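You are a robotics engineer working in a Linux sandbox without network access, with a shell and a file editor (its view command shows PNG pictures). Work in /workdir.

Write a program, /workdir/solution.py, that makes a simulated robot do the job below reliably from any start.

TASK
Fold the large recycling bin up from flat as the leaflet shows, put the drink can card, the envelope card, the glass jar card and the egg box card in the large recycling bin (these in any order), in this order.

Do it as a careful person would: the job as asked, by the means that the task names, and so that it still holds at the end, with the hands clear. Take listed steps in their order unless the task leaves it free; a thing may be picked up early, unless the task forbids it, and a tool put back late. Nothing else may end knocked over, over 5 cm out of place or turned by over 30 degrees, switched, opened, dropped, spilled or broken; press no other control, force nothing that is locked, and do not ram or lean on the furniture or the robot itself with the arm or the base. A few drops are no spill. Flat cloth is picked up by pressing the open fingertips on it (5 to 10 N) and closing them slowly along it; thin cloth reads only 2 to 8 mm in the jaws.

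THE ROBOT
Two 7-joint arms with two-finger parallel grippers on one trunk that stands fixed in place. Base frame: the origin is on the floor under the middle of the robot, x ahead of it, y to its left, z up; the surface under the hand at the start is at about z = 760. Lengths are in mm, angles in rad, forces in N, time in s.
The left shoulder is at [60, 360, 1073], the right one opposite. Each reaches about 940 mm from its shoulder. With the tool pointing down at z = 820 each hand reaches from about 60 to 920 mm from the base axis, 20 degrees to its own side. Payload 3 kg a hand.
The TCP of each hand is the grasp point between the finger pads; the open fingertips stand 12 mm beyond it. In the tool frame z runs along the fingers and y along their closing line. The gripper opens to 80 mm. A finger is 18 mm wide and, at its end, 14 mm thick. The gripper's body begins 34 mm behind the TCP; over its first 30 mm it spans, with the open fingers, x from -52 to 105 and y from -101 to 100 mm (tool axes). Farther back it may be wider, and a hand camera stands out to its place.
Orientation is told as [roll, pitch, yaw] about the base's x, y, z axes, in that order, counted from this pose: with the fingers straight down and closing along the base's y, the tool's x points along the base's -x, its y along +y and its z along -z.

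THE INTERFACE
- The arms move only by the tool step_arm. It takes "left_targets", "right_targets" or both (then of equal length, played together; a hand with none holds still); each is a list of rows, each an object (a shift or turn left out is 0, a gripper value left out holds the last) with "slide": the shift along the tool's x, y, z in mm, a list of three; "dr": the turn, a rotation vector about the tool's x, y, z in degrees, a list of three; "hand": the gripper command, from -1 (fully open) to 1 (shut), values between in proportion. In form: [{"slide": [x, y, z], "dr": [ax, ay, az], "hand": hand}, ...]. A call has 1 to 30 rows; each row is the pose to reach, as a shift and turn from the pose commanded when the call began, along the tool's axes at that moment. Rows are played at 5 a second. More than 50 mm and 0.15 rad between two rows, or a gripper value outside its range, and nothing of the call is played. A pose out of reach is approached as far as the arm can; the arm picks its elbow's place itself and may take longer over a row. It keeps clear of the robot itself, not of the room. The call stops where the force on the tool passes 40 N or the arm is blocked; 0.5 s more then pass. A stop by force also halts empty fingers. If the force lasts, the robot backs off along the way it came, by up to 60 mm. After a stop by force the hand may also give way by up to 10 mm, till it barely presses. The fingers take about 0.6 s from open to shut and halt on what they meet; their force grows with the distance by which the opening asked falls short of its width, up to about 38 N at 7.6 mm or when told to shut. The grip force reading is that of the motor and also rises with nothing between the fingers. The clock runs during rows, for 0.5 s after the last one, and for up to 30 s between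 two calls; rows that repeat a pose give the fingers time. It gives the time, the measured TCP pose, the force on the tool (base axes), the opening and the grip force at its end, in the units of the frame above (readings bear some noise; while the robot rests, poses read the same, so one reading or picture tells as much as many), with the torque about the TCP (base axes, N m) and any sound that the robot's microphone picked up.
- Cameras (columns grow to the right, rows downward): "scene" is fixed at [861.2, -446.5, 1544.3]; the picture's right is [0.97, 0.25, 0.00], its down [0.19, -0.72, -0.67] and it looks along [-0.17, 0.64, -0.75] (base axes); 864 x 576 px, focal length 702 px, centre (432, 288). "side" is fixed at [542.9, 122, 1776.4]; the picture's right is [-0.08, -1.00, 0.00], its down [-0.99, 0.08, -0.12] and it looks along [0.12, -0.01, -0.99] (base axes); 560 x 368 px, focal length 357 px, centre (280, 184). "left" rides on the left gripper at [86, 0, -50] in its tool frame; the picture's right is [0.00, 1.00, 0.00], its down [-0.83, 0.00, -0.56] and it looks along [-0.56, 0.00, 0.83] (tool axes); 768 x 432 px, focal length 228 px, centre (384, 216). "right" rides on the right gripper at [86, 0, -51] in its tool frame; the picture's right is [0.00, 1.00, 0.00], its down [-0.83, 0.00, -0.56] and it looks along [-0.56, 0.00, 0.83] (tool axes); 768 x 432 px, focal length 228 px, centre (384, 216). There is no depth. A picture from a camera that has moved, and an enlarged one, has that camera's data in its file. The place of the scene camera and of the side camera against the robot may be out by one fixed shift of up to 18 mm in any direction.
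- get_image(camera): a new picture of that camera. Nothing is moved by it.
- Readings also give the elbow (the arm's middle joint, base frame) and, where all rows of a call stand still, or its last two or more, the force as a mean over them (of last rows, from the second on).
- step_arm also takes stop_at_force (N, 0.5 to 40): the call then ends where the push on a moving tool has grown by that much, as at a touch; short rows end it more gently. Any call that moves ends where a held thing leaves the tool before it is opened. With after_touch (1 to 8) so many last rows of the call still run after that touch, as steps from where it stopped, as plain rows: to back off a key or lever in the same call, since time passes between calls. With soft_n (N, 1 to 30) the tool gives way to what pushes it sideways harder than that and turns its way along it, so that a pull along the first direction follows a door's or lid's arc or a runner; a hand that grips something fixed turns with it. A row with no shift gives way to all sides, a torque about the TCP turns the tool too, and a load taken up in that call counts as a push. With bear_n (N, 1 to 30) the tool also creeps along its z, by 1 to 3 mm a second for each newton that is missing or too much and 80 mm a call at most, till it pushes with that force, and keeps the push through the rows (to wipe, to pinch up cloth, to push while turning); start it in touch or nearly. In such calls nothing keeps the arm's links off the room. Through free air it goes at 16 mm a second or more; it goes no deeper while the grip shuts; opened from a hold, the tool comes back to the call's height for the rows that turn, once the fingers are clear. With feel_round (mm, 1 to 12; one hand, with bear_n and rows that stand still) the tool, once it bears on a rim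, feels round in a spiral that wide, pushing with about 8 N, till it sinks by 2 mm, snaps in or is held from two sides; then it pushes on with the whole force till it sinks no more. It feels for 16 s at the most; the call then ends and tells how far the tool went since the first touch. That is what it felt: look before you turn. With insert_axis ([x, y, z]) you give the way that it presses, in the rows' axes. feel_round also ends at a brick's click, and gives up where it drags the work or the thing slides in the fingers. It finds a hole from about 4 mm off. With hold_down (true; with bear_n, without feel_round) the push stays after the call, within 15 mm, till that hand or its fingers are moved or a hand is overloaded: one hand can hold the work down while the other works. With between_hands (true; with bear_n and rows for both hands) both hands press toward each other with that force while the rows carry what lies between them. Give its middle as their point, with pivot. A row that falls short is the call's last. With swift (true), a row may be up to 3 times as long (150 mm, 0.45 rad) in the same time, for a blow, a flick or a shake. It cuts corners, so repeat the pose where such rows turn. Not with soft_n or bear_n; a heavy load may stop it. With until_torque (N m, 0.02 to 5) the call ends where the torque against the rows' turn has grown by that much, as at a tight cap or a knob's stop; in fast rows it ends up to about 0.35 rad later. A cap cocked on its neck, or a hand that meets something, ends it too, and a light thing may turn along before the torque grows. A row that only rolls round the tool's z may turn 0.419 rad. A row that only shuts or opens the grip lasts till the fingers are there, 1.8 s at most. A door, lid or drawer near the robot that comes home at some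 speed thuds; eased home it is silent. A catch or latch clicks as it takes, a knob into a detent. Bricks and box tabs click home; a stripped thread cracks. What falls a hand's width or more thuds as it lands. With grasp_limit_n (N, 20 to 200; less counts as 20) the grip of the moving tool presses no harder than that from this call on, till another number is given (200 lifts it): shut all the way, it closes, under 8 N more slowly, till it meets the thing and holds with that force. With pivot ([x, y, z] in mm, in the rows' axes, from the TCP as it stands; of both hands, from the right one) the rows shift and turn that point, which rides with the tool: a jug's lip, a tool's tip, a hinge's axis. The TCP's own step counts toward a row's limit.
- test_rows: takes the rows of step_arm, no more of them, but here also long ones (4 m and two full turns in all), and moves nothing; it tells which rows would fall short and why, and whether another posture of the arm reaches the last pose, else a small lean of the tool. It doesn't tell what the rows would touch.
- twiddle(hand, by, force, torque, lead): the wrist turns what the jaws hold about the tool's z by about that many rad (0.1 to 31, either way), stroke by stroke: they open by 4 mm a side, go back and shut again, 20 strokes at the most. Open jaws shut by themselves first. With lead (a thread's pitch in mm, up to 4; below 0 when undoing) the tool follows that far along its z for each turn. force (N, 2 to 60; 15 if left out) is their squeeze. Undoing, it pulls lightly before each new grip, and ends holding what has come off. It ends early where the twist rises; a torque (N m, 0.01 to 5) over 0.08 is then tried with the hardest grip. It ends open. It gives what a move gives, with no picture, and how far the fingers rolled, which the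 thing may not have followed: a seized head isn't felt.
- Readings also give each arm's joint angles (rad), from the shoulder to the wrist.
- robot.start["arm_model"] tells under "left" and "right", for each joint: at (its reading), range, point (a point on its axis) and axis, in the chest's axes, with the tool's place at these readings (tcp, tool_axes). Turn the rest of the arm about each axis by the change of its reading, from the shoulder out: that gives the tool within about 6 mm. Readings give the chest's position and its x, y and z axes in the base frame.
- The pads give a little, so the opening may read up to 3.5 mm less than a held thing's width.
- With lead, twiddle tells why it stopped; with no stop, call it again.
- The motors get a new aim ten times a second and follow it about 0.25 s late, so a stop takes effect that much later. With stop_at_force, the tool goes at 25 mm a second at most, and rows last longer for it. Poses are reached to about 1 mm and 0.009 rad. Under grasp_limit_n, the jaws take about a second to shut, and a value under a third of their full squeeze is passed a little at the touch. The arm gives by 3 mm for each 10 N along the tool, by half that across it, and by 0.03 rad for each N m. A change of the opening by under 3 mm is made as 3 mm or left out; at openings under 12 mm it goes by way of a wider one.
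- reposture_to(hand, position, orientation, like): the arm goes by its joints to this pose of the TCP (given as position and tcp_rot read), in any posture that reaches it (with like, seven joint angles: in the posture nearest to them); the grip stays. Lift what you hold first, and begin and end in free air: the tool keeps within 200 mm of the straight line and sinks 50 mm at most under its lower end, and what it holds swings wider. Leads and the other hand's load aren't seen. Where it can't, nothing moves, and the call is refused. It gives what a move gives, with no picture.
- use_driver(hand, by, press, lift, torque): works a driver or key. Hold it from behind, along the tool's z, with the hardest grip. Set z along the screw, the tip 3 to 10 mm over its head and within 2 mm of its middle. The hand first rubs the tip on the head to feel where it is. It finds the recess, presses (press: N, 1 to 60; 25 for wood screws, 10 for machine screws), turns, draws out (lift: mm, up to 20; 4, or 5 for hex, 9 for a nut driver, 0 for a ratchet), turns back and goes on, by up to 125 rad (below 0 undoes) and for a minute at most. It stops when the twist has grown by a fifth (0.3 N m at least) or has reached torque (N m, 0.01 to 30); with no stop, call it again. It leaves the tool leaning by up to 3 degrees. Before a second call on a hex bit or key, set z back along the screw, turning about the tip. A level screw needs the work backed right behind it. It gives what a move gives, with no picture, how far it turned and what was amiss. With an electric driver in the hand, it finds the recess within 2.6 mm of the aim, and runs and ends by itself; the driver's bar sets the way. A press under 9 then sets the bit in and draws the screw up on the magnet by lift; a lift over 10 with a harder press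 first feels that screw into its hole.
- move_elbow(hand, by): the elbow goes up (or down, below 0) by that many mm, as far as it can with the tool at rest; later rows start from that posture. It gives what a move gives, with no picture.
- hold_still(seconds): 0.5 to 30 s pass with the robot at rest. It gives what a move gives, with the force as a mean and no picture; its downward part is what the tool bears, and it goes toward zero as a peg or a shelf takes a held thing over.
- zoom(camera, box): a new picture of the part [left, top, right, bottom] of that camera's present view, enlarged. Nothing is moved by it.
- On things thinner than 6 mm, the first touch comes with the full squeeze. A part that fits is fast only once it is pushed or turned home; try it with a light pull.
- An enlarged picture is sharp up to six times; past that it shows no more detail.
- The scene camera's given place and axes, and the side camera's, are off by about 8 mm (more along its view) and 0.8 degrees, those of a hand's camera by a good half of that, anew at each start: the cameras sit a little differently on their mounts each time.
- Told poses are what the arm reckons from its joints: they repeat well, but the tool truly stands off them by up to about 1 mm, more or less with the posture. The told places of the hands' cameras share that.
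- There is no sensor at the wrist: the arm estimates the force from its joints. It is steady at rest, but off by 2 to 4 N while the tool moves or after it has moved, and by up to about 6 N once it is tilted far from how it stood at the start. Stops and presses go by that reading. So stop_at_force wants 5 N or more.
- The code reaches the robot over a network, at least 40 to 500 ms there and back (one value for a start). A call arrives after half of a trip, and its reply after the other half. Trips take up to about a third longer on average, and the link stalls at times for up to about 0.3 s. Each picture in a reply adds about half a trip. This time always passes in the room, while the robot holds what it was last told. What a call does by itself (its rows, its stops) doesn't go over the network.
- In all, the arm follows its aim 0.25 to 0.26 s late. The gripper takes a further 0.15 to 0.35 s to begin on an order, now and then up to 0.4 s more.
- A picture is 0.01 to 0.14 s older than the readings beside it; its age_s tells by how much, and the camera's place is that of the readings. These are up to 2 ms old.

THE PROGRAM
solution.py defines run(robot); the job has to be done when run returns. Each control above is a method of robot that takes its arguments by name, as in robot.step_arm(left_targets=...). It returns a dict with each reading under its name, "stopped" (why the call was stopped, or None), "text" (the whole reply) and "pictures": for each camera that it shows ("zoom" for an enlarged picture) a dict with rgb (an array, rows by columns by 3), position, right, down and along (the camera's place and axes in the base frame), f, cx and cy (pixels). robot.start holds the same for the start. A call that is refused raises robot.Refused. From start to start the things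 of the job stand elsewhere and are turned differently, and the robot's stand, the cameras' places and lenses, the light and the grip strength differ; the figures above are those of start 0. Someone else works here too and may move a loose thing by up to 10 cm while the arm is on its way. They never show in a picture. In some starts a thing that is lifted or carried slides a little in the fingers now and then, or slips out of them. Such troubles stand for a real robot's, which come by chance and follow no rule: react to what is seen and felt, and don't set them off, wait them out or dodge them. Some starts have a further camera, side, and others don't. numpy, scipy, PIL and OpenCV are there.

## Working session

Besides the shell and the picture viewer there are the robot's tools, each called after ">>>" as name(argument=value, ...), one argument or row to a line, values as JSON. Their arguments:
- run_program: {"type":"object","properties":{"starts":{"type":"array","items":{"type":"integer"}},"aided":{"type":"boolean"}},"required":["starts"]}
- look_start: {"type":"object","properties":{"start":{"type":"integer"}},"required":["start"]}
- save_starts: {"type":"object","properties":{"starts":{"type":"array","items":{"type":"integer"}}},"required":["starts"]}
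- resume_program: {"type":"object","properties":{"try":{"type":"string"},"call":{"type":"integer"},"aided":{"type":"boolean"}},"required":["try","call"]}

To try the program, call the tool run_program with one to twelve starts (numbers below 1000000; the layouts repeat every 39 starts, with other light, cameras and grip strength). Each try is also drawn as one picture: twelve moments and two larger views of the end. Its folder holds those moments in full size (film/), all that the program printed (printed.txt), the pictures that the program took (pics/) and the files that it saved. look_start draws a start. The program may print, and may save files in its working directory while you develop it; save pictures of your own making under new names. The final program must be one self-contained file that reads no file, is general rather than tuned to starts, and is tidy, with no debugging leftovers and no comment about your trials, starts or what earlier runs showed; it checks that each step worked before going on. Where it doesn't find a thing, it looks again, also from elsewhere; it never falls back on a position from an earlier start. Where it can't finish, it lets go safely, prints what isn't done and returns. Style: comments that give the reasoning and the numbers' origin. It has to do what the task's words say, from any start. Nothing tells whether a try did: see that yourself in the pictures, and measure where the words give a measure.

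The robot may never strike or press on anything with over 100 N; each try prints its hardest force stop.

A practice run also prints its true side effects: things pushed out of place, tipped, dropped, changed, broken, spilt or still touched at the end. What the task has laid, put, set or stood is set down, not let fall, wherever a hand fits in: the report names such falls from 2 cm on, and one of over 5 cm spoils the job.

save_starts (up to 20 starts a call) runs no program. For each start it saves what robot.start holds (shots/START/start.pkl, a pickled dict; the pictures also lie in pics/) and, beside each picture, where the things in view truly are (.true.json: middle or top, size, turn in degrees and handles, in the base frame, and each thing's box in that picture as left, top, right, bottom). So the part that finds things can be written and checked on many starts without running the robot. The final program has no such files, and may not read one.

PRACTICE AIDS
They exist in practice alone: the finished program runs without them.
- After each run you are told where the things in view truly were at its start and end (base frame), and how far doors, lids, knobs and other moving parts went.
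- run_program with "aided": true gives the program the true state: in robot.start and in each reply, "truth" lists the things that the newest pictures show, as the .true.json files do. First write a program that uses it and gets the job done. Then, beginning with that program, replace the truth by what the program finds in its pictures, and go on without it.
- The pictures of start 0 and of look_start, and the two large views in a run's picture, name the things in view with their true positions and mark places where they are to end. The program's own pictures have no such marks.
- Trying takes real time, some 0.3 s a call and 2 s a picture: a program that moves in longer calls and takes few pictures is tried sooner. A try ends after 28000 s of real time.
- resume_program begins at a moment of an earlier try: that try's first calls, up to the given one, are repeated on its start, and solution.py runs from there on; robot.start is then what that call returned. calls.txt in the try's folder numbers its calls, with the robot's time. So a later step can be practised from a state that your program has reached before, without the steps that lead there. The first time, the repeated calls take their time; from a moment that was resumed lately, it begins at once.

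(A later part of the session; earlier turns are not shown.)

>>> run_program(
  starts=[500215,500216,500217,500218,500219,500220,500221,500222,500223,500224,500225,500226],
)

```text
start 500215: the program ran to its end; ended at 551 s after 248 calls; force stops 0; side effects: none; picture: runs/111_start500215/film.png
truly, at the start (base frame, mm): large recycling bin middle [640.0, 166.0, 761.0], turned -124.0 degrees; drink can card middle [544.0, -169.0, 786.0], turned 29.0 degrees; large recycling bin top [643.0, 164.0, 762.0], turned -124.0 degrees; envelope card middle [624.0, -125.0, 786.0], turned 29.0 degrees; glass jar card middle [537.0, -109.0, 786.0], turned 29.0 degrees; egg box card middle [618.0, -65.0, 786.0], turned 29.0 degrees; tea bag card middle [584.0, -147.0, 786.0], turned 29.0 degrees; glue tube card middle [577.0, -87.0, 786.0], turned 29.0 degrees; card holder middle [591.0, -112.0, 769.0], turned 29.0 degrees; sweet wrapper card middle [665.0, -103.0, 786.0], turned 29.0 degrees; large recycling bin right front ear middle [522.0, 131.0, 761.0], turned to 0.0 degrees (shut 90.0, open 0.0); large recycling bin front wall middle [574.0, 211.0, 761.0], turned to 0.0 degrees (shut 90.0, open 0.0); large recycling bin right outer wall middle [581.0, 80.0, 761.0], turned to -0.0 degrees (shut 90.0, open 0.0); large recycling bin right wall top middle [564.0, 55.0, 761.0], turned to 0.0 degrees (shut 90.0, open 0.0); large recycling bin left front ear middle [630.0, 289.0, 761.0], turned to -0.0 degrees (shut 90.0, open 0.0); large recycling bin right inner wall middle [547.0, 30.0, 761.0], turned to 0.0 degrees (shut 90.0, open 0.0)
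truly, at the end (base frame, mm): large recycling bin middle [516.0, 238.0, 761.0], turned 90.0 degrees; drink can card middle [534.0, 264.0, 763.0], turned -180.0 degrees; large recycling bin top [512.0, 238.0, 762.0], turned 90.0 degrees; envelope card middle [535.0, 211.0, 763.0], turned 179.0 degrees; glass jar card middle [499.0, 263.0, 763.0], turned -180.0 degrees; egg box card middle [498.0, 210.0, 763.0], turned -180.0 degrees; large recycling bin right wall top middle [516.0, 312.0, 818.0], turned to 91.5 degrees (shut 90.0, open 0.0); large recycling bin right back ear middle [487.0, 312.0, 788.0], turned to 89.4 degrees (shut 90.0, open 0.0); large recycling bin right outer wall middle [516.0, 314.0, 790.0], turned to 89.5 degrees (shut 90.0, open 0.0); large recycling bin right inner wall middle [516.0, 309.0, 790.0], turned to 87.8 degrees (shut 90.0, open 0.0); large recycling bin right front ear middle [544.0, 312.0, 788.0], turned to 89.4 degrees (shut 90.0, open 0.0); large recycling bin back wall middle [465.0, 238.0, 790.0], turned to 90.2 degrees (shut 90.0, open 0.0); large recycling bin front wall middle [567.0, 238.0, 790.0], turned to 90.3 degrees (shut 90.0, open 0.0); large recycling bin left wall top middle [516.0, 164.0, 818.0], turned to 90.8 degrees (shut 90.0, open 0.0)
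truly, parts that move: large recycling bin right front ear turns from 90 (shut) to 0 (open) degrees: 0 at the start, -29.8 to 172.1 on the way, 89.4 at the end; large recycling bin front wall turns from 90 (shut) to 0 (open) degrees: 0 at the start, 0 to 154.2 on the way, 90.3 at the end; large recycling bin right outer wall turns from 90 (shut) to 0 (open) degrees: -0 at the start, -0.1 to 90.4 on the way, 89.5 at the end; large recycling bin right wall top turns from 90 (shut) to 0 (open) degrees: 0 at the start, -1 to 103.3 on the way, 91.5 at the end; large recycling bin left front ear turns from 90 (shut) to 0 (open) degrees: -0 at the start, -29.9 to 172.1 on the way, 89.4 at the end; large recycling bin right inner wall turns from 90 (shut) to 0 (open) degrees: 0 at the start, 0 to 100.5 on the way, 87.8 at the end; large recycling bin left outer wall turns from 90 (shut) to 0 (open) degrees: 0 at the start, 0 to 90.4 on the way, 89.5 at the end; large recycling bin left wall top turns from 90 (shut) to 0 (open) degrees: 0 at the start, 0 to 103.1 on the way, 90.8 at the end

start 500216: the program ran to its end; ended at 520 s after 246 calls; force stops 0; side effects: none; picture: runs/111_start500216/film.png
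truly, at the start (base frame, mm): large recycling bin middle [665.0, 274.0, 761.0], turned -113.0 degrees; drink can card middle [735.0, -119.0, 786.0], turned 140.0 degrees; large recycling bin top [669.0, 273.0, 762.0], turned -113.0 degrees; envelope card middle [665.0, -60.0, 786.0], turned 140.0 degrees; glass jar card middle [681.0, -147.0, 786.0], turned 140.0 degrees; egg box card middle [611.0, -88.0, 786.0], turned 140.0 degrees; large recycling bin right front ear middle [556.0, 217.0, 761.0], turned to -0.0 degrees (shut 90.0, open 0.0); large recycling bin front wall middle [592.0, 306.0, 761.0], turned to -0.0 degrees (shut 90.0, open 0.0); large recycling bin right outer wall middle [624.0, 178.0, 761.0], turned to 0.0 degrees (shut 90.0, open 0.0); glue tube card middle [646.0, -118.0, 786.0], turned 140.0 degrees; large recycling bin right wall top middle [612.0, 150.0, 761.0], turned to -0.0 degrees (shut 90.0, open 0.0); large recycling bin right inner wall middle [600.0, 122.0, 761.0], turned to -0.0 degrees (shut 90.0, open 0.0); sweet wrapper card middle [630.0, -30.0, 786.0], turned 140.0 degrees; large recycling bin left front ear middle [631.0, 393.0, 761.0], turned to -0.0 degrees (shut 90.0, open 0.0); large recycling bin right back ear middle [699.0, 156.0, 761.0], turned to -0.0 degrees (shut 90.0, open 0.0); large recycling bin back wall middle [738.0, 243.0, 761.0], turned to -0.0 degrees (shut 90.0, open 0.0)
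truly, at the end (base frame, mm): 
truly, parts that move: large recycling bin right front ear turns from 90 (shut) to 0 (open) degrees: -0 at the start, -31.6 to 172.1 on the way, 89.4 at the end; large recycling bin front wall turns from 90 (shut) to 0 (open) degrees: -0 at the start, -0 to 154.6 on the way, 90.4 at the end; large recycling bin right outer wall turns from 90 (shut) to 0 (open) degrees: 0 at the start, -0.1 to 90.5 on the way, 89.5 at the end; large recycling bin right wall top turns from 90 (shut) to 0 (open) degrees: -0 at the start, -0.9 to 103.2 on the way, 92 at the end; large recycling bin right inner wall turns from 90 (shut) to 0 (open) degrees: -0 at the start, -0 to 107.1 on the way, 87.2 at the end; large recycling bin left front ear turns from 90 (shut) to 0 (open) degrees: -0 at the start, -31.7 to 172.1 on the way, 89.4 at the end; large recycling bin right back ear turns from 90 (shut) to 0 (open) degrees: -0 at the start, -27.6 to 172.1 on the way, 89.4 at the end; large recycling bin back wall turns from 90 (shut) to 0 (open) degrees: -0 at the start, -0 to 153.7 on the way, 90.1 at the end

start 500217: the program ran to its end; ended at 526 s after 276 calls; force stops 0; side effects: none; picture: runs/111_start500217/film.png
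truly, at the start (base frame, mm): large recycling bin middle [624.0, 191.0, 761.0], turned 154.0 degrees; drink can card middle [671.0, -257.0, 786.0], turned 55.0 degrees; large recycling bin top [622.0, 187.0, 762.0], turned 154.0 degrees; envelope card middle [725.0, -182.0, 786.0], turned 55.0 degrees; glass jar card middle [639.0, -206.0, 786.0], turned 55.0 degrees; egg box card middle [692.0, -131.0, 786.0], turned 55.0 degrees; large recycling bin right back ear middle [504.0, 163.0, 761.0], turned to -0.0 degrees (shut 90.0, open 0.0); glue tube card middle [666.0, -168.0, 786.0], turned 55.0 degrees; tea bag card middle [698.0, -220.0, 786.0], turned 55.0 degrees; large recycling bin back wall middle [589.0, 119.0, 761.0], turned to -0.0 degrees (shut 90.0, open 0.0); large recycling bin right outer wall middle [530.0, 237.0, 761.0], turned to -0.0 degrees (shut 90.0, open 0.0); large recycling bin right wall top middle [503.0, 250.0, 761.0], turned to -0.0 degrees (shut 90.0, open 0.0); card holder middle [688.0, -185.0, 769.0], turned 55.0 degrees; large recycling bin right inner wall middle [475.0, 263.0, 761.0], turned to 0.0 degrees (shut 90.0, open 0.0); large recycling bin left back ear middle [676.0, 79.0, 761.0], turned to 0.0 degrees (shut 90.0, open 0.0); large recycling bin right front ear middle [572.0, 303.0, 761.0], turned to -0.0 degrees (shut 90.0, open 0.0)
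truly, at the end (base frame, mm): large recycling bin middle [545.0, 216.0, 761.0], turned -90.0 degrees; drink can card middle [561.0, 242.0, 763.0], turned 180.0 degrees; large recycling bin top [549.0, 216.0, 762.0], turned -90.0 degrees; envelope card middle [562.0, 186.0, 763.0], turned -180.0 degrees; glass jar card middle [525.0, 241.0, 763.0], turned -179.0 degrees; egg box card middle [525.0, 188.0, 763.0], turned -180.0 degrees; large recycling bin left wall top middle [544.0, 290.0, 818.0], turned to 91.2 degrees (shut 90.0, open 0.0); large recycling bin left front ear middle [516.0, 290.0, 788.0], turned to 89.4 degrees (shut 90.0, open 0.0); large recycling bin left outer wall middle [544.0, 292.0, 790.0], turned to 89.5 degrees (shut 90.0, open 0.0); large recycling bin left inner wall middle [544.0, 287.0, 790.0], turned to 88.0 degrees (shut 90.0, open 0.0); large recycling bin left back ear middle [573.0, 290.0, 788.0], turned to 89.4 degrees (shut 90.0, open 0.0); large recycling bin front wall middle [494.0, 216.0, 790.0], turned to 90.1 degrees (shut 90.0, open 0.0)
truly, parts that move: large recycling bin right back ear turns from 90 (shut) to 0 (open) degrees: -0 at the start, -28.9 to 172.1 on the way, 89.4 at the end; large recycling bin back wall turns from 90 (shut) to 0 (open) degrees: -0 at the start, -0 to 154 on the way, 90.1 at the end; large recycling bin right outer wall turns from 90 (shut) to 0 (open) degrees: -0 at the start, -0.1 to 90.4 on the way, 89.5 at the end; large recycling bin right wall top turns from 90 (shut) to 0 (open) degrees: -0 at the start, -0.1 to 103.3 on the way, 91.3 at the end; large recycling bin right inner wall turns from 90 (shut) to 0 (open) degrees: 0 at the start, -0.1 to 105.1 on the way, 87.9 at the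 end; large recycling bin left back ear turns from 90 (shut) to 0 (open) degrees: 0 at the start, -28.9 to 172.1 on the way, 89.4 at the end; large recycling bin right front ear turns from 90 (shut) to 0 (open) degrees: -0 at the start, -29.4 to 172.1 on the way, 89.4 at the end; large recycling bin front wall turns from 90 (shut) to 0 (open) degrees: -0 at the start, -0 to 154.2 on the way, 90.1 at the end

start 500218: the program ran to its end; ended at 492 s after 272 calls; force stops 0; side effects: none; picture: runs/111_start500218/film.png
truly, at the start (base frame, mm): large recycling bin middle [620.0, 141.0, 761.0], turned 146.0 degrees; drink can card middle [576.0, -172.0, 786.0], turned -61.0 degrees; large recycling bin top [618.0, 138.0, 762.0], turned 146.0 degrees; envelope card middle [620.0, -253.0, 786.0], turned -61.0 degrees; glass jar card middle [636.0, -165.0, 786.0], turned -61.0 degrees; egg box card middle [680.0, -246.0, 786.0], turned -61.0 degrees; large recycling bin right outer wall middle [533.0, 199.0, 761.0], turned to -0.0 degrees (shut 90.0, open 0.0); large recycling bin right wall top middle [507.0, 216.0, 761.0], turned to 0.0 degrees (shut 90.0, open 0.0); large recycling bin right back ear middle [497.0, 130.0, 761.0], turned to -0.0 degrees (shut 90.0, open 0.0); large recycling bin right inner wall middle [482.0, 233.0, 761.0], turned to 0.0 degrees (shut 90.0, open 0.0); large recycling bin right front ear middle [583.0, 259.0, 761.0], turned to -0.0 degrees (shut 90.0, open 0.0); large recycling bin back wall middle [576.0, 75.0, 761.0], turned to -0.0 degrees (shut 90.0, open 0.0); tea bag card middle [598.0, -212.0, 786.0], turned -61.0 degrees; large recycling bin front wall middle [664.0, 208.0, 761.0], turned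 to -0.0 degrees (shut 90.0, open 0.0); sweet wrapper card middle [642.0, -293.0, 786.0], turned -61.0 degrees; large recycling bin left back ear middle [656.0, 24.0, 761.0], turned to 0.0 degrees (shut 90.0, open 0.0)
truly, at the end (base frame, mm): 
truly, parts that move: large recycling bin right outer wall turns from 90 (shut) to 0 (open) degrees: -0 at the start, -0 to 90.4 on the way, 89.5 at the end; large recycling bin right wall top turns from 90 (shut) to 0 (open) degrees: 0 at the start, -0.1 to 103.8 on the way, 91.7 at the end; large recycling bin right back ear turns from 90 (shut) to 0 (open) degrees: -0 at the start, -29.3 to 172.1 on the way, 89.4 at the end; large recycling bin right inner wall turns from 90 (shut) to 0 (open) degrees: 0 at the start, -0.1 to 96 on the way, 87.5 at the end; large recycling bin right front ear turns from 90 (shut) to 0 (open) degrees: -0 at the start, -28.8 to 172.1 on the way, 89.4 at the end; large recycling bin back wall turns from 90 (shut) to 0 (open) degrees: -0 at the start, -0 to 154.1 on the way, 90.3 at the end; large recycling bin front wall turns from 90 (shut) to 0 (open) degrees: -0 at the start, -0 to 154 on the way, 90.1 at the end; large recycling bin left back ear turns from 90 (shut) to 0 (open) degrees: 0 at the start, -29.3 to 172.1 on the way, 89.4 at the end

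start 500219: the program ran to its end; ended at 466 s after 250 calls; force stops 0; side effects: none; picture: runs/111_start500219/film.png
truly, at the start (base frame, mm): large recycling bin middle [752.0, 119.0, 761.0], turned -80.0 degrees; drink can card middle [637.0, -321.0, 786.0], turned 7.0 degrees; large recycling bin top [756.0, 120.0, 762.0], turned -80.0 degrees; envelope card middle [728.0, -310.0, 786.0], turned 7.0 degrees; glass jar card middle [653.0, -262.0, 786.0], turned 7.0 degrees; egg box card middle [744.0, -252.0, 786.0], turned 7.0 degrees; tea bag card middle [682.0, -315.0, 786.0], turned 7.0 degrees; glue tube card middle [699.0, -257.0, 786.0], turned 7.0 degrees; card holder middle [702.0, -285.0, 769.0], turned 7.0 degrees; large recycling bin left front ear middle [659.0, 199.0, 761.0], turned to -0.0 degrees (shut 90.0, open 0.0); large recycling bin front wall middle [674.0, 105.0, 761.0], turned to -0.0 degrees (shut 90.0, open 0.0); sweet wrapper card middle [774.0, -305.0, 786.0], turned 7.0 degrees; large recycling bin right front ear middle [692.0, 11.0, 761.0], turned to -0.0 degrees (shut 90.0, open 0.0); large recycling bin left outer wall middle [734.0, 222.0, 761.0], turned to 0.0 degrees (shut 90.0, open 0.0); large recycling bin left wall top middle [728.0, 252.0, 761.0], turned to -0.0 degrees (shut 90.0, open 0.0); large recycling bin left inner wall middle [723.0, 282.0, 761.0], turned to -0.0 degrees (shut 90.0, open 0.0)
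truly, at the end (base frame, mm): 
truly, parts that move: large recycling bin left front ear turns from 90 (shut) to 0 (open) degrees: -0 at the start, -27.9 to 172.1 on the way, 89.4 at the end; large recycling bin front wall turns from 90 (shut) to 0 (open) degrees: -0 at the start, -0 to 153.8 on the way, 89.4 at the end; large recycling bin right front ear turns from 90 (shut) to 0 (open) degrees: -0 at the start, -27.9 to 172.1 on the way, 89.4 at the end; large recycling bin left outer wall turns from 90 (shut) to 0 (open) degrees: 0 at the start, 0 to 90.4 on the way, 89.5 at the end; large recycling bin left wall top turns from 90 (shut) to 0 (open) degrees: -0 at the start, -0 to 103.6 on the way, 91.8 at the end; large recycling bin left inner wall turns from 90 (shut) to 0 (open) degrees: -0 at the start, -0 to 104.9 on the way, 87.4 at the end; large recycling bin left back ear turns from 90 (shut) to 0 (open) degrees: 0 at the start, -27.5 to 172.1 on the way, 89.4 at the end; large recycling bin right outer wall turns from 90 (shut) to 0 (open) degrees: 0 at the start, -0.1 to 90.4 on the way, 89.5 at the end

start 500220: the program ran to its end; ended at 462 s after 248 calls; force stops 0; side effects: none; picture: runs/111_start500220/film.png
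truly, at the start (base frame, mm): large recycling bin middle [770.0, 176.0, 761.0], turned 103.0 degrees; drink can card middle [785.0, -155.0, 786.0], turned -149.0 degrees; large recycling bin top [766.0, 175.0, 762.0], turned 103.0 degrees; envelope card middle [706.0, -202.0, 786.0], turned -149.0 degrees; glass jar card middle [794.0, -215.0, 786.0], turned -149.0 degrees; egg box card middle [715.0, -262.0, 786.0], turned -149.0 degrees; large recycling bin right back ear middle [672.0, 251.0, 761.0], turned to -0.0 degrees (shut 90.0, open 0.0); large recycling bin right wall top middle [739.0, 308.0, 761.0], turned to -0.0 degrees (shut 90.0, open 0.0); large recycling bin right inner wall middle [732.0, 337.0, 761.0], turned to -0.0 degrees (shut 90.0, open 0.0); large recycling bin right outer wall middle [746.0, 278.0, 761.0], turned to 0.0 degrees (shut 90.0, open 0.0); large recycling bin back wall middle [693.0, 158.0, 761.0], turned to -0.0 degrees (shut 90.0, open 0.0); large recycling bin right front ear middle [824.0, 287.0, 761.0], turned to -0.0 degrees (shut 90.0, open 0.0); sweet wrapper card middle [666.0, -226.0, 786.0], turned -149.0 degrees; large recycling bin left back ear middle [717.0, 65.0, 761.0], turned to 0.0 degrees (shut 90.0, open 0.0); large recycling bin front wall middle [848.0, 195.0, 761.0], turned to -0.0 degrees (shut 90.0, open 0.0); glue tube card middle [754.0, -239.0, 786.0], turned -149.0 degrees
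truly, at the end (base frame, mm): 
truly, parts that move: large recycling bin right back ear turns from 90 (shut) to 0 (open) degrees: -0 at the start, -27.9 to 172.1 on the way, 89.4 at the end; large recycling bin right wall top turns from 90 (shut) to 0 (open) degrees: -0 at the start, -0 to 103.5 on the way, 91.1 at the end; large recycling bin right inner wall turns from 90 (shut) to 0 (open) degrees: -0 at the start, -0 to 96.7 on the way, 88.2 at the end; large recycling bin right outer wall turns from 90 (shut) to 0 (open) degrees: 0 at the start, -0.1 to 90.4 on the way, 89.5 at the end; large recycling bin back wall turns from 90 (shut) to 0 (open) degrees: -0 at the start, -0 to 153.8 on the way, 89.9 at the end; large recycling bin right front ear turns from 90 (shut) to 0 (open) degrees: -0 at the start, -27.5 to 172.1 on the way, 89.4 at the end; large recycling bin left back ear turns from 90 (shut) to 0 (open) degrees: 0 at the start, -27.9 to 172.1 on the way, 89.4 at the end; large recycling bin front wall turns from 90 (shut) to 0 (open) degrees: -0 at the start, -0 to 153.2 on the way, 90.3 at the end

start 500221: the program ran to its end; ended at 471 s after 250 calls; force stops 0; side effects: none; picture: runs/111_start500221/film.png
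truly, at the start (base frame, mm): large recycling bin middle [633.0, 70.0, 762.0], turned -144.0 degrees; drink can card middle [509.0, -295.0, 786.0], turned 47.0 degrees; large recycling bin top [635.0, 67.0, 763.0], turned -144.0 degrees; envelope card middle [572.0, -228.0, 786.0], turned 47.0 degrees; glass jar card middle [484.0, -240.0, 786.0], turned 47.0 degrees; egg box card middle [547.0, -173.0, 786.0], turned 47.0 degrees; large recycling bin left front ear middle [664.0, 189.0, 763.0], turned to -0.0 degrees (shut 90.0, open 0.0); large recycling bin left outer wall middle [717.0, 131.0, 763.0], turned to 0.5 degrees (shut 90.0, open 0.0); large recycling bin front wall middle [586.0, 134.0, 762.0], turned to 0.0 degrees (shut 90.0, open 0.0); large recycling bin left wall top middle [742.0, 150.0, 764.0], turned to 0.0 degrees (shut 90.0, open 0.0); large recycling bin left inner wall middle [767.0, 167.0, 764.0], turned to 0.0 degrees (shut 90.0, open 0.0); banana peel card middle [795.0, 125.0, 762.0], turned -59.0 degrees; large recycling bin left back ear middle [756.0, 63.0, 763.0], turned to -0.0 degrees (shut 90.0, open 0.0); tea bag card middle [540.0, -262.0, 786.0], turned 47.0 degrees; large recycling bin back wall middle [680.0, 6.0, 762.0], turned to -0.0 degrees (shut 90.0, open 0.0); large recycling bin right front ear middle [510.0, 76.0, 761.0], turned to 0.1 degrees (shut 90.0, open 0.0)
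truly, at the end (base frame, mm): 
truly, parts that move: large recycling bin left front ear turns from 90 (shut) to 0 (open) degrees: -0 at the start, -34 to 172.1 on the way, 89.4 at the end; large recycling bin left outer wall turns from 90 (shut) to 0 (open) degrees: 0.5 at the start, 0 to 90.4 on the way, 89.5 at the end; large recycling bin front wall turns from 90 (shut) to 0 (open) degrees: 0 at the start, 0 to 155.1 on the way, 90.2 at the end; large recycling bin left wall top turns from 90 (shut) to 0 (open) degrees: 0 at the start, 0 to 101.2 on the way, 91.2 at the end; large recycling bin left inner wall turns from 90 (shut) to 0 (open) degrees: 0 at the start, 0 to 102.9 on the way, 88.1 at the end; large recycling bin left back ear turns from 90 (shut) to 0 (open) degrees: -0 at the start, -36.4 to 172.1 on the way, 89.4 at the end; large recycling bin back wall turns from 90 (shut) to 0 (open) degrees: -0 at the start, -0 to 155.7 on the way, 90 at the end; large recycling bin right front ear turns from 90 (shut) to 0 (open) degrees: 0.1 at the start, -33.9 to 172.1 on the way, 89.4 at the end

start 500222: the program ran to its end; ended at 506 s after 250 calls; force stops 0; side effects: none; picture: runs/111_start500222/film.png
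truly, at the start (base frame, mm): large recycling bin middle [668.0, 218.0, 761.0], turned 108.0 degrees; drink can card middle [640.0, -278.0, 786.0], turned 114.0 degrees; large recycling bin top [664.0, 216.0, 762.0], turned 108.0 degrees; envelope card middle [602.0, -195.0, 786.0], turned 114.0 degrees; glass jar card middle [580.0, -281.0, 786.0], turned 114.0 degrees; egg box card middle [542.0, -197.0, 786.0], turned 114.0 degrees; glue tube card middle [561.0, -239.0, 786.0], turned 114.0 degrees; tea bag card middle [621.0, -236.0, 786.0], turned 114.0 degrees; card holder middle [586.0, -227.0, 769.0], turned 114.0 degrees; large recycling bin back wall middle [592.0, 194.0, 761.0], turned to -0.0 degrees (shut 90.0, open 0.0); sweet wrapper card middle [583.0, -153.0, 786.0], turned 114.0 degrees; large recycling bin right back ear middle [565.0, 285.0, 761.0], turned to -0.0 degrees (shut 90.0, open 0.0); large recycling bin left back ear middle [623.0, 103.0, 761.0], turned to 0.0 degrees (shut 90.0, open 0.0); large recycling bin right outer wall middle [636.0, 317.0, 761.0], turned to 0.0 degrees (shut 90.0, open 0.0); large recycling bin left outer wall middle [700.0, 118.0, 761.0], turned to 0.0 degrees (shut 90.0, open 0.0); large recycling bin right wall top middle [627.0, 347.0, 761.0], turned to -0.0 degrees (shut 90.0, open 0.0)
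truly, at the end (base frame, mm): 
truly, parts that move: large recycling bin back wall turns from 90 (shut) to 0 (open) degrees: -0 at the start, -0 to 155.5 on the way, 89.4 at the end; large recycling bin right back ear turns from 90 (shut) to 0 (open) degrees: -0 at the start, -35.7 to 172.1 on the way, 89.4 at the end; large recycling bin left back ear turns from 90 (shut) to 0 (open) degrees: 0 at the start, -35.7 to 172.1 on the way, 89.4 at the end; large recycling bin right outer wall turns from 90 (shut) to 0 (open) degrees: 0 at the start, 0 to 90.5 on the way, 89.5 at the end; large recycling bin left outer wall turns from 90 (shut) to 0 (open) degrees: 0 at the start, -0.1 to 90.4 on the way, 89.5 at the end; large recycling bin right wall top turns from 90 (shut) to 0 (open) degrees: -0 at the start, -0 to 103.3 on the way, 91.1 at the end; large recycling bin front wall turns from 90 (shut) to 0 (open) degrees: -0 at the start, -0 to 155 on the way, 90.3 at the end; large recycling bin right inner wall turns from 90 (shut) to 0 (open) degrees: -0 at the start, -0 to 102 on the way, 88.2 at the end

start 500223: the program ran to its end; ended at 460 s after 235 calls; force stops 0; side effects: none; picture: runs/111_start500223/film.png
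truly, at the start (base frame, mm): large recycling bin middle [606.0, 244.0, 761.0], turned 94.0 degrees; drink can card middle [600.0, -42.0, 786.0], turned -131.0 degrees; large recycling bin top [602.0, 244.0, 762.0], turned 94.0 degrees; envelope card middle [540.0, -112.0, 786.0], turned -131.0 degrees; glass jar card middle [627.0, -96.0, 786.0], turned -131.0 degrees; egg box card middle [567.0, -166.0, 786.0], turned -131.0 degrees; glue tube card middle [597.0, -131.0, 786.0], turned -131.0 degrees; tea bag card middle [570.0, -77.0, 786.0], turned -131.0 degrees; sweet wrapper card middle [510.0, -147.0, 786.0], turned -131.0 degrees; card holder middle [576.0, -113.0, 769.0], turned -131.0 degrees; large recycling bin back wall middle [527.0, 238.0, 761.0], turned to -0.0 degrees (shut 90.0, open 0.0); large recycling bin right back ear middle [521.0, 334.0, 761.0], turned to -0.0 degrees (shut 90.0, open 0.0); large recycling bin left back ear middle [536.0, 143.0, 761.0], turned to 0.0 degrees (shut 90.0, open 0.0); large recycling bin right outer wall middle [598.0, 349.0, 761.0], turned to 0.0 degrees (shut 90.0, open 0.0); large recycling bin left outer wall middle [614.0, 140.0, 761.0], turned to 0.0 degrees (shut 90.0, open 0.0); large recycling bin right wall top middle [596.0, 379.0, 761.0], turned to -0.0 degrees (shut 90.0, open 0.0)
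truly, at the end (base frame, mm): 
truly, parts that move: large recycling bin back wall turns from 90 (shut) to 0 (open) degrees: -0 at the start, -0 to 154.8 on the way, 90 at the end; large recycling bin right back ear turns from 90 (shut) to 0 (open) degrees: -0 at the start, -32.6 to 172 on the way, 89.4 at the end; large recycling bin left back ear turns from 90 (shut) to 0 (open) degrees: 0 at the start, -32.5 to 172.1 on the way, 89.4 at the end; large recycling bin right outer wall turns from 90 (shut) to 0 (open) degrees: 0 at the start, 0 to 90.4 on the way, 89.5 at the end; large recycling bin left outer wall turns from 90 (shut) to 0 (open) degrees: 0 at the start, -0.1 to 90.4 on the way, 89.5 at the end; large recycling bin right wall top turns from 90 (shut) to 0 (open) degrees: -0 at the start, -0 to 103.1 on the way, 93.4 at the end; large recycling bin left wall top turns from 90 (shut) to 0 (open) degrees: -0 at the start, -1 to 103.6 on the way, 91.4 at the end; large recycling bin front wall turns from 90 (shut) to 0 (open) degrees: -0 at the start, -0 to 154.5 on the way, 89.8 at the end

start 500224: the program ran to its end; ended at 526 s after 264 calls; force stops 2, the hardest at 40 N; side effects: none; picture: runs/111_start500224/film.png
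truly, at the start (base frame, mm): large recycling bin middle [729.0, 167.0, 761.0], turned 99.0 degrees; drink can card middle [782.0, -158.0, 786.0], turned 131.0 degrees; large recycling bin top [725.0, 167.0, 762.0], turned 99.0 degrees; envelope card middle [722.0, -89.0, 786.0], turned 131.0 degrees; glass jar card middle [725.0, -177.0, 786.0], turned 131.0 degrees; egg box card middle [665.0, -108.0, 786.0], turned 131.0 degrees; glue tube card middle [695.0, -143.0, 786.0], turned 131.0 degrees; card holder middle [716.0, -124.0, 769.0], turned 131.0 degrees; tea bag card middle [752.0, -123.0, 786.0], turned 131.0 degrees; sweet wrapper card middle [692.0, -54.0, 786.0], turned 131.0 degrees; large recycling bin right back ear middle [637.0, 249.0, 761.0], turned to -0.0 degrees (shut 90.0, open 0.0); large recycling bin back wall middle [650.0, 155.0, 761.0], turned to -0.0 degrees (shut 90.0, open 0.0); large recycling bin right outer wall middle [712.0, 271.0, 761.0], turned to 0.0 degrees (shut 90.0, open 0.0); large recycling bin right wall top middle [707.0, 301.0, 761.0], turned to -0.0 degrees (shut 90.0, open 0.0); large recycling bin left back ear middle [667.0, 61.0, 761.0], turned to 0.0 degrees (shut 90.0, open 0.0); large recycling bin left inner wall middle [755.0, 4.0, 761.0], turned to -0.0 degrees (shut 90.0, open 0.0)
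truly, at the end (base frame, mm): large recycling bin middle [595.0, 173.0, 761.0], turned -90.0 degrees; drink can card middle [613.0, 200.0, 763.0], turned -180.0 degrees; large recycling bin top [599.0, 173.0, 762.0], turned -90.0 degrees; envelope card middle [612.0, 143.0, 763.0], turned -180.0 degrees; glass jar card middle [575.0, 200.0, 763.0], turned -180.0 degrees; egg box card middle [577.0, 145.0, 763.0], turned -180.0 degrees; large recycling bin left wall top middle [595.0, 247.0, 818.0], turned to 90.7 degrees (shut 90.0, open 0.0); large recycling bin left front ear middle [566.0, 247.0, 788.0], turned to 89.4 degrees (shut 90.0, open 0.0); large recycling bin left outer wall middle [595.0, 249.0, 790.0], turned to 89.5 degrees (shut 90.0, open 0.0); large recycling bin left inner wall middle [595.0, 244.0, 790.0], turned to 88.6 degrees (shut 90.0, open 0.0); large recycling bin left back ear middle [624.0, 247.0, 788.0], turned to 89.4 degrees (shut 90.0, open 0.0)
truly, parts that move: large recycling bin right back ear turns from 90 (shut) to 0 (open) degrees: -0 at the start, -27.5 to 172.1 on the way, 89.4 at the end; large recycling bin back wall turns from 90 (shut) to 0 (open) degrees: -0 at the start, -0 to 153.3 on the way, 90.3 at the end; large recycling bin right outer wall turns from 90 (shut) to 0 (open) degrees: 0 at the start, 0 to 90.4 on the way, 89.5 at the end; large recycling bin right wall top turns from 90 (shut) to 0 (open) degrees: -0 at the start, -0 to 103.4 on the way, 90.6 at the end; large recycling bin left back ear turns from 90 (shut) to 0 (open) degrees: 0 at the start, -27.5 to 172.1 on the way, 89.4 at the end; large recycling bin left inner wall turns from 90 (shut) to 0 (open) degrees: -0 at the start, -0 to 107.9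 on the way, 88.6 at the end; large recycling bin right inner wall turns from 90 (shut) to 0 (open) degrees: -0 at the start, -0 to 104.9 on the way, 88.7 at the end; large recycling bin left outer wall turns from 90 (shut) to 0 (open) degrees: 0 at the start, -0.5 to 90.4 on the way, 89.5 at the end

start 500225: the program ran to its end; ended at 528 s after 260 calls; force stops 0; side effects: none; picture: runs/111_start500225/film.png
truly, at the start (base frame, mm): large recycling bin middle [520.0, 258.0, 761.0], turned 78.0 degrees; drink can card middle [619.0, -52.0, 786.0], turned 88.0 degrees; large recycling bin top [516.0, 259.0, 762.0], turned 78.0 degrees; envelope card middle [622.0, 40.0, 786.0], turned 88.0 degrees; glass jar card middle [564.0, -27.0, 786.0], turned 88.0 degrees; egg box card middle [567.0, 65.0, 786.0], turned 88.0 degrees; large recycling bin right outer wall middle [542.0, 360.0, 761.0], turned to 0.0 degrees (shut 90.0, open 0.0); large recycling bin right back ear middle [464.0, 368.0, 761.0], turned to -0.0 degrees (shut 90.0, open 0.0); large recycling bin back wall middle [442.0, 275.0, 761.0], turned to -0.0 degrees (shut 90.0, open 0.0); large recycling bin right wall top middle [548.0, 390.0, 761.0], turned to -0.0 degrees (shut 90.0, open 0.0); large recycling bin right inner wall middle [555.0, 420.0, 761.0], turned to -0.0 degrees (shut 90.0, open 0.0); large recycling bin right front ear middle [616.0, 335.0, 761.0], turned to -0.0 degrees (shut 90.0, open 0.0); large recycling bin front wall middle [598.0, 241.0, 761.0], turned to -0.0 degrees (shut 90.0, open 0.0); large recycling bin left back ear middle [424.0, 181.0, 761.0], turned to 0.0 degrees (shut 90.0, open 0.0); large recycling bin left outer wall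 middle [498.0, 156.0, 761.0], turned to 0.0 degrees (shut 90.0, open 0.0); large recycling bin left front ear middle [576.0, 148.0, 761.0], turned to -0.0 degrees (shut 90.0, open 0.0)
truly, at the end (base frame, mm): large recycling bin middle [446.0, 286.0, 761.0], turned -90.0 degrees; drink can card middle [464.0, 312.0, 763.0], turned 180.0 degrees; large recycling bin top [450.0, 286.0, 762.0], turned -90.0 degrees; envelope card middle [464.0, 260.0, 763.0], turned -180.0 degrees; glass jar card middle [428.0, 312.0, 763.0], turned 180.0 degrees; egg box card middle [427.0, 260.0, 763.0], turned 180.0 degrees; large recycling bin left wall top middle [446.0, 360.0, 818.0], turned to 95.2 degrees (shut 90.0, open 0.0); large recycling bin left front ear middle [418.0, 360.0, 788.0], turned to 89.4 degrees (shut 90.0, open 0.0); large recycling bin left outer wall middle [446.0, 362.0, 790.0], turned to 89.5 degrees (shut 90.0, open 0.0); large recycling bin left inner wall middle [446.0, 357.0, 790.0], turned to 84.1 degrees (shut 90.0, open 0.0); large recycling bin left back ear middle [475.0, 360.0, 788.0], turned to 89.4 degrees (shut 90.0, open 0.0); large recycling bin front wall middle [395.0, 286.0, 790.0], turned to 90.1 degrees (shut 90.0, open 0.0); large recycling bin back wall middle [497.0, 286.0, 790.0], turned to 90.1 degrees (shut 90.0, open 0.0); large recycling bin right wall top middle [446.0, 212.0, 818.0], turned to 91.1 degrees (shut 90.0, open 0.0); large recycling bin right front ear middle [417.0, 213.0, 788.0], turned to 89.4 degrees (shut 90.0, open 0.0); large recycling bin right inner wall middle [446.0, 215.0, 790.0], turned to 88.2 degrees (shut 90.0, open 0.0)
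truly, parts that move: large recycling bin right outer wall turns from 90 (shut) to 0 (open) degrees: 0 at the start, 0 to 90.4 on the way, 89.5 at the end; large recycling bin right back ear turns from 90 (shut) to 0 (open) degrees: -0 at the start, -28.8 to 172 on the way, 89.4 at the end; large recycling bin back wall turns from 90 (shut) to 0 (open) degrees: -0 at the start, -0 to 154 on the way, 90.1 at the end; large recycling bin right wall top turns from 90 (shut) to 0 (open) degrees: -0 at the start, -0 to 103.5 on the way, 91.1 at the end; large recycling bin right inner wall turns from 90 (shut) to 0 (open) degrees: -0 at the start, -0 to 94 on the way, 88.2 at the end; large recycling bin right front ear turns from 90 (shut) to 0 (open) degrees: -0 at the start, -32.8 to 172 on the way, 89.4 at the end; large recycling bin front wall turns from 90 (shut) to 0 (open) degrees: -0 at the start, -0 to 154.9 on the way, 90.1 at the end; large recycling bin left back ear turns from 90 (shut) to 0 (open) degrees: 0 at the start, -28.8 to 172 on the way, 89.4 at the end

start 500226: the program ran to its end; ended at 479 s after 234 calls; force stops 0; side effects: none; picture: runs/111_start500226/film.png
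truly, at the start (base frame, mm): large recycling bin middle [719.0, 66.0, 761.0], turned 86.0 degrees; drink can card middle [648.0, -216.0, 786.0], turned -61.0 degrees; large recycling bin top [715.0, 66.0, 762.0], turned 86.0 degrees; envelope card middle [694.0, -296.0, 786.0], turned -61.0 degrees; glass jar card middle [709.0, -209.0, 786.0], turned -61.0 degrees; egg box card middle [754.0, -289.0, 786.0], turned -61.0 degrees; large recycling bin back wall middle [640.0, 71.0, 761.0], turned to -0.0 degrees (shut 90.0, open 0.0); large recycling bin right back ear middle [648.0, 166.0, 761.0], turned to -0.0 degrees (shut 90.0, open 0.0); large recycling bin right outer wall middle [726.0, 170.0, 761.0], turned to 0.0 degrees (shut 90.0, open 0.0); large recycling bin right wall top middle [728.0, 201.0, 761.0], turned to -0.0 degrees (shut 90.0, open 0.0); tea bag card middle [671.0, -256.0, 786.0], turned -61.0 degrees; sweet wrapper card middle [716.0, -336.0, 786.0], turned -61.0 degrees; large recycling bin left back ear middle [636.0, -25.0, 761.0], turned to 0.0 degrees (shut 90.0, open 0.0); large recycling bin right inner wall middle [730.0, 231.0, 761.0], turned to -0.0 degrees (shut 90.0, open 0.0); large recycling bin front wall middle [799.0, 61.0, 761.0], turned to -0.0 degrees (shut 90.0, open 0.0); large recycling bin right front ear middle [803.0, 156.0, 761.0], turned to -0.0 degrees (shut 90.0, open 0.0)
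truly, at the end (base frame, mm): large recycling bin middle [644.0, 119.0, 761.0], turned -90.0 degrees; drink can card middle [662.0, 147.0, 763.0], turned 1.0 degrees; large recycling bin top [648.0, 119.0, 762.0], turned -90.0 degrees; envelope card middle [664.0, 91.0, 763.0], turned 1.0 degrees; glass jar card middle [626.0, 144.0, 763.0], turned 0.0 degrees; egg box card middle [627.0, 90.0, 763.0], turned 0.0 degrees
truly, parts that move: large recycling bin back wall turns from 90 (shut) to 0 (open) degrees: -0 at the start, -0 to 153.3 on the way, 89.4 at the end; large recycling bin right back ear turns from 90 (shut) to 0 (open) degrees: -0 at the start, -27.5 to 172.1 on the way, 89.4 at the end; large recycling bin right outer wall turns from 90 (shut) to 0 (open) degrees: 0 at the start, 0 to 90.4 on the way, 89.5 at the end; large recycling bin right wall top turns from 90 (shut) to 0 (open) degrees: -0 at the start, -0 to 103.2 on the way, 91.1 at the end; large recycling bin left back ear turns from 90 (shut) to 0 (open) degrees: 0 at the start, -27.5 to 172.1 on the way, 89.4 at the end; large recycling bin right inner wall turns from 90 (shut) to 0 (open) degrees: -0 at the start, -0 to 95.9 on the way, 88.2 at the end; large recycling bin front wall turns from 90 (shut) to 0 (open) degrees: -0 at the start, -0 to 153.5 on the way, 89.8 at the end; large recycling bin right front ear turns from 90 (shut) to 0 (open) degrees: -0 at the start, -27.5 to 172.1 on the way, 89.4 at the end
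```

```bash
cd /workdir && python3 dev/sheet.py 111 && wc -c runs/111_*/printed.txt && grep -n -i "click" runs/111_start500225/calls.txt | head -20; echo; grep -n -i "stop" runs/111_start500224/calls.txt | grep -v stop_at | head; ls runs/111_start500225 runs/111_start500225/pics | head -80
```

```text
{'position': [556.9, 237.0, 965.5], 'right': [0.0019, -1.0, 0.0043], 'down': [-0.8277, 0.0008, 0.5612], 'along': [-0.5612, -0.0046, -0.8276], 'f': 228.3, 'cx': 384.0, 'cy': 216.0, 'age_s': 0.027}
0 runs/111_start500215/printed.txt
0 runs/111_start500216/printed.txt
0 runs/111_start500217/printed.txt
0 runs/111_start500218/printed.txt
0 runs/111_start500219/printed.txt
0 runs/111_start500220/printed.txt
0 runs/111_start500221/printed.txt
0 runs/111_start500222/printed.txt
0 runs/111_start500223/printed.txt
0 runs/111_start500224/printed.txt
0 runs/111_start500225/printed.txt
0 runs/111_start500226/printed.txt
0 total

runs/111_start500225:
calls.txt
film
film.png
pics
printed.txt
solution.py

runs/111_start500225/pics:
000_left.json
000_left.png
000_right.json
000_right.png
000_scene.json
000_scene.png
000_side.json
000_side.png
002_right.json
002_right.png
004_left.json
004_left.png
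007_left.json
007_left.png
010_left.json
010_left.png
012_left.json
012_left.png
020_left.json
020_left.png
028_left.json
028_left.png
036_left.json
036_left.png
038_left.json
038_left.png
041_left.json
041_left.png
043_left.json
043_left.png
053_left.json
053_left.png
064_left.json
064_left.png
074_left.json
074_left.png
086_left.json
086_left.png
092_left.json
092_left.png
099_left.json
099_left.png
106_left.json
106_left.png
113_left.json
113_left.png
117_left.json
117_left.png
124_left.json
124_left.png
129_left.json
129_left.png
145_left.json
145_left.png
158_left.json
158_left.png
163_left.json
163_left.png
170_left.json
170_left.png
177_left.json
177_left.png
184_left.json
184_left.png
188_left.json
188_left.png
206_left.json
206_left.png
219_left.json
219_left.png
222_right.json
```

View /workdir/dev/sheet_111.png

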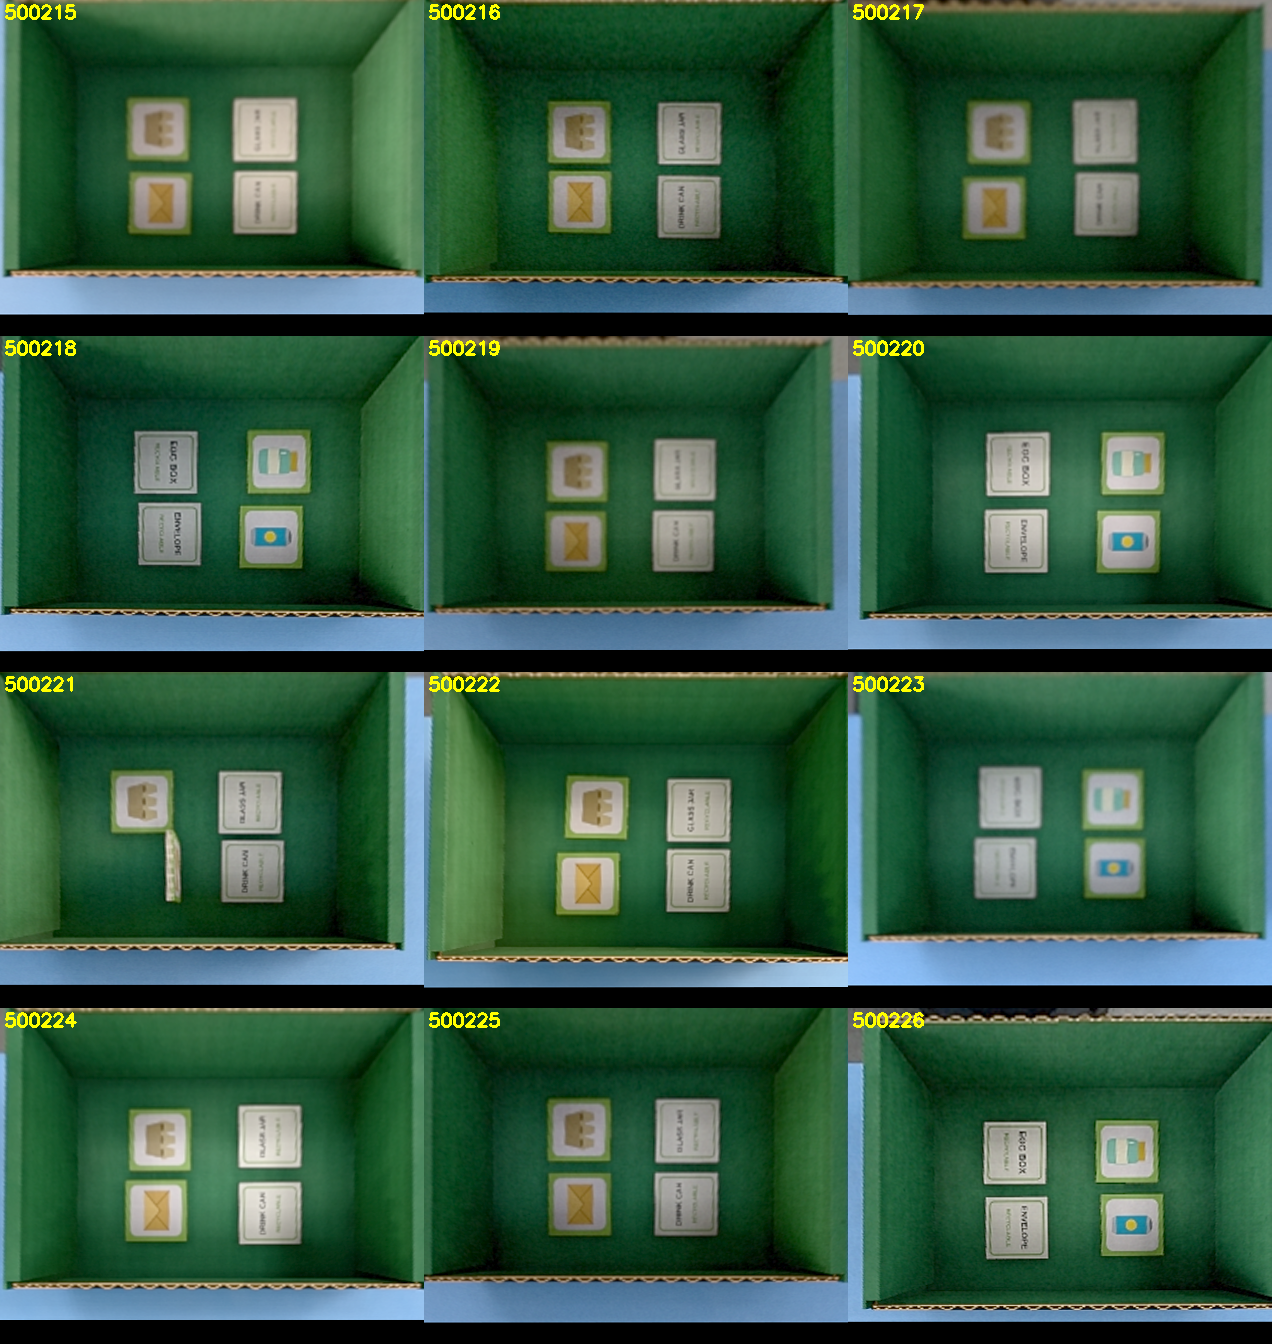

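```bash
cd /workdir && head -5 runs/111_start500225/calls.txt; grep -n -i "click\|sound" solution.py; echo; grep -c . runs/111_start500224/calls.txt; grep -n -i "force\|block" runs/111_start500224/calls.txt | cut -c1-220 | head -20
```

```text
1 2.6 s step_arm
2 2.9 s get_image
3 4.8 s step_arm
4 5.1 s get_image
5 7.1 s step_arm
4:end flap is rolled over the ears till its tab clicks into the floor. Everything is found with the
418:        self.clicked = False
445:        self.clicked |= "click" in str(reply.get("heard", ""))
1065:            if hand.clicked:
1176:        left.clicked = False
1179:        if not left.clicked:
1183:        elif left.clicked:

264
```

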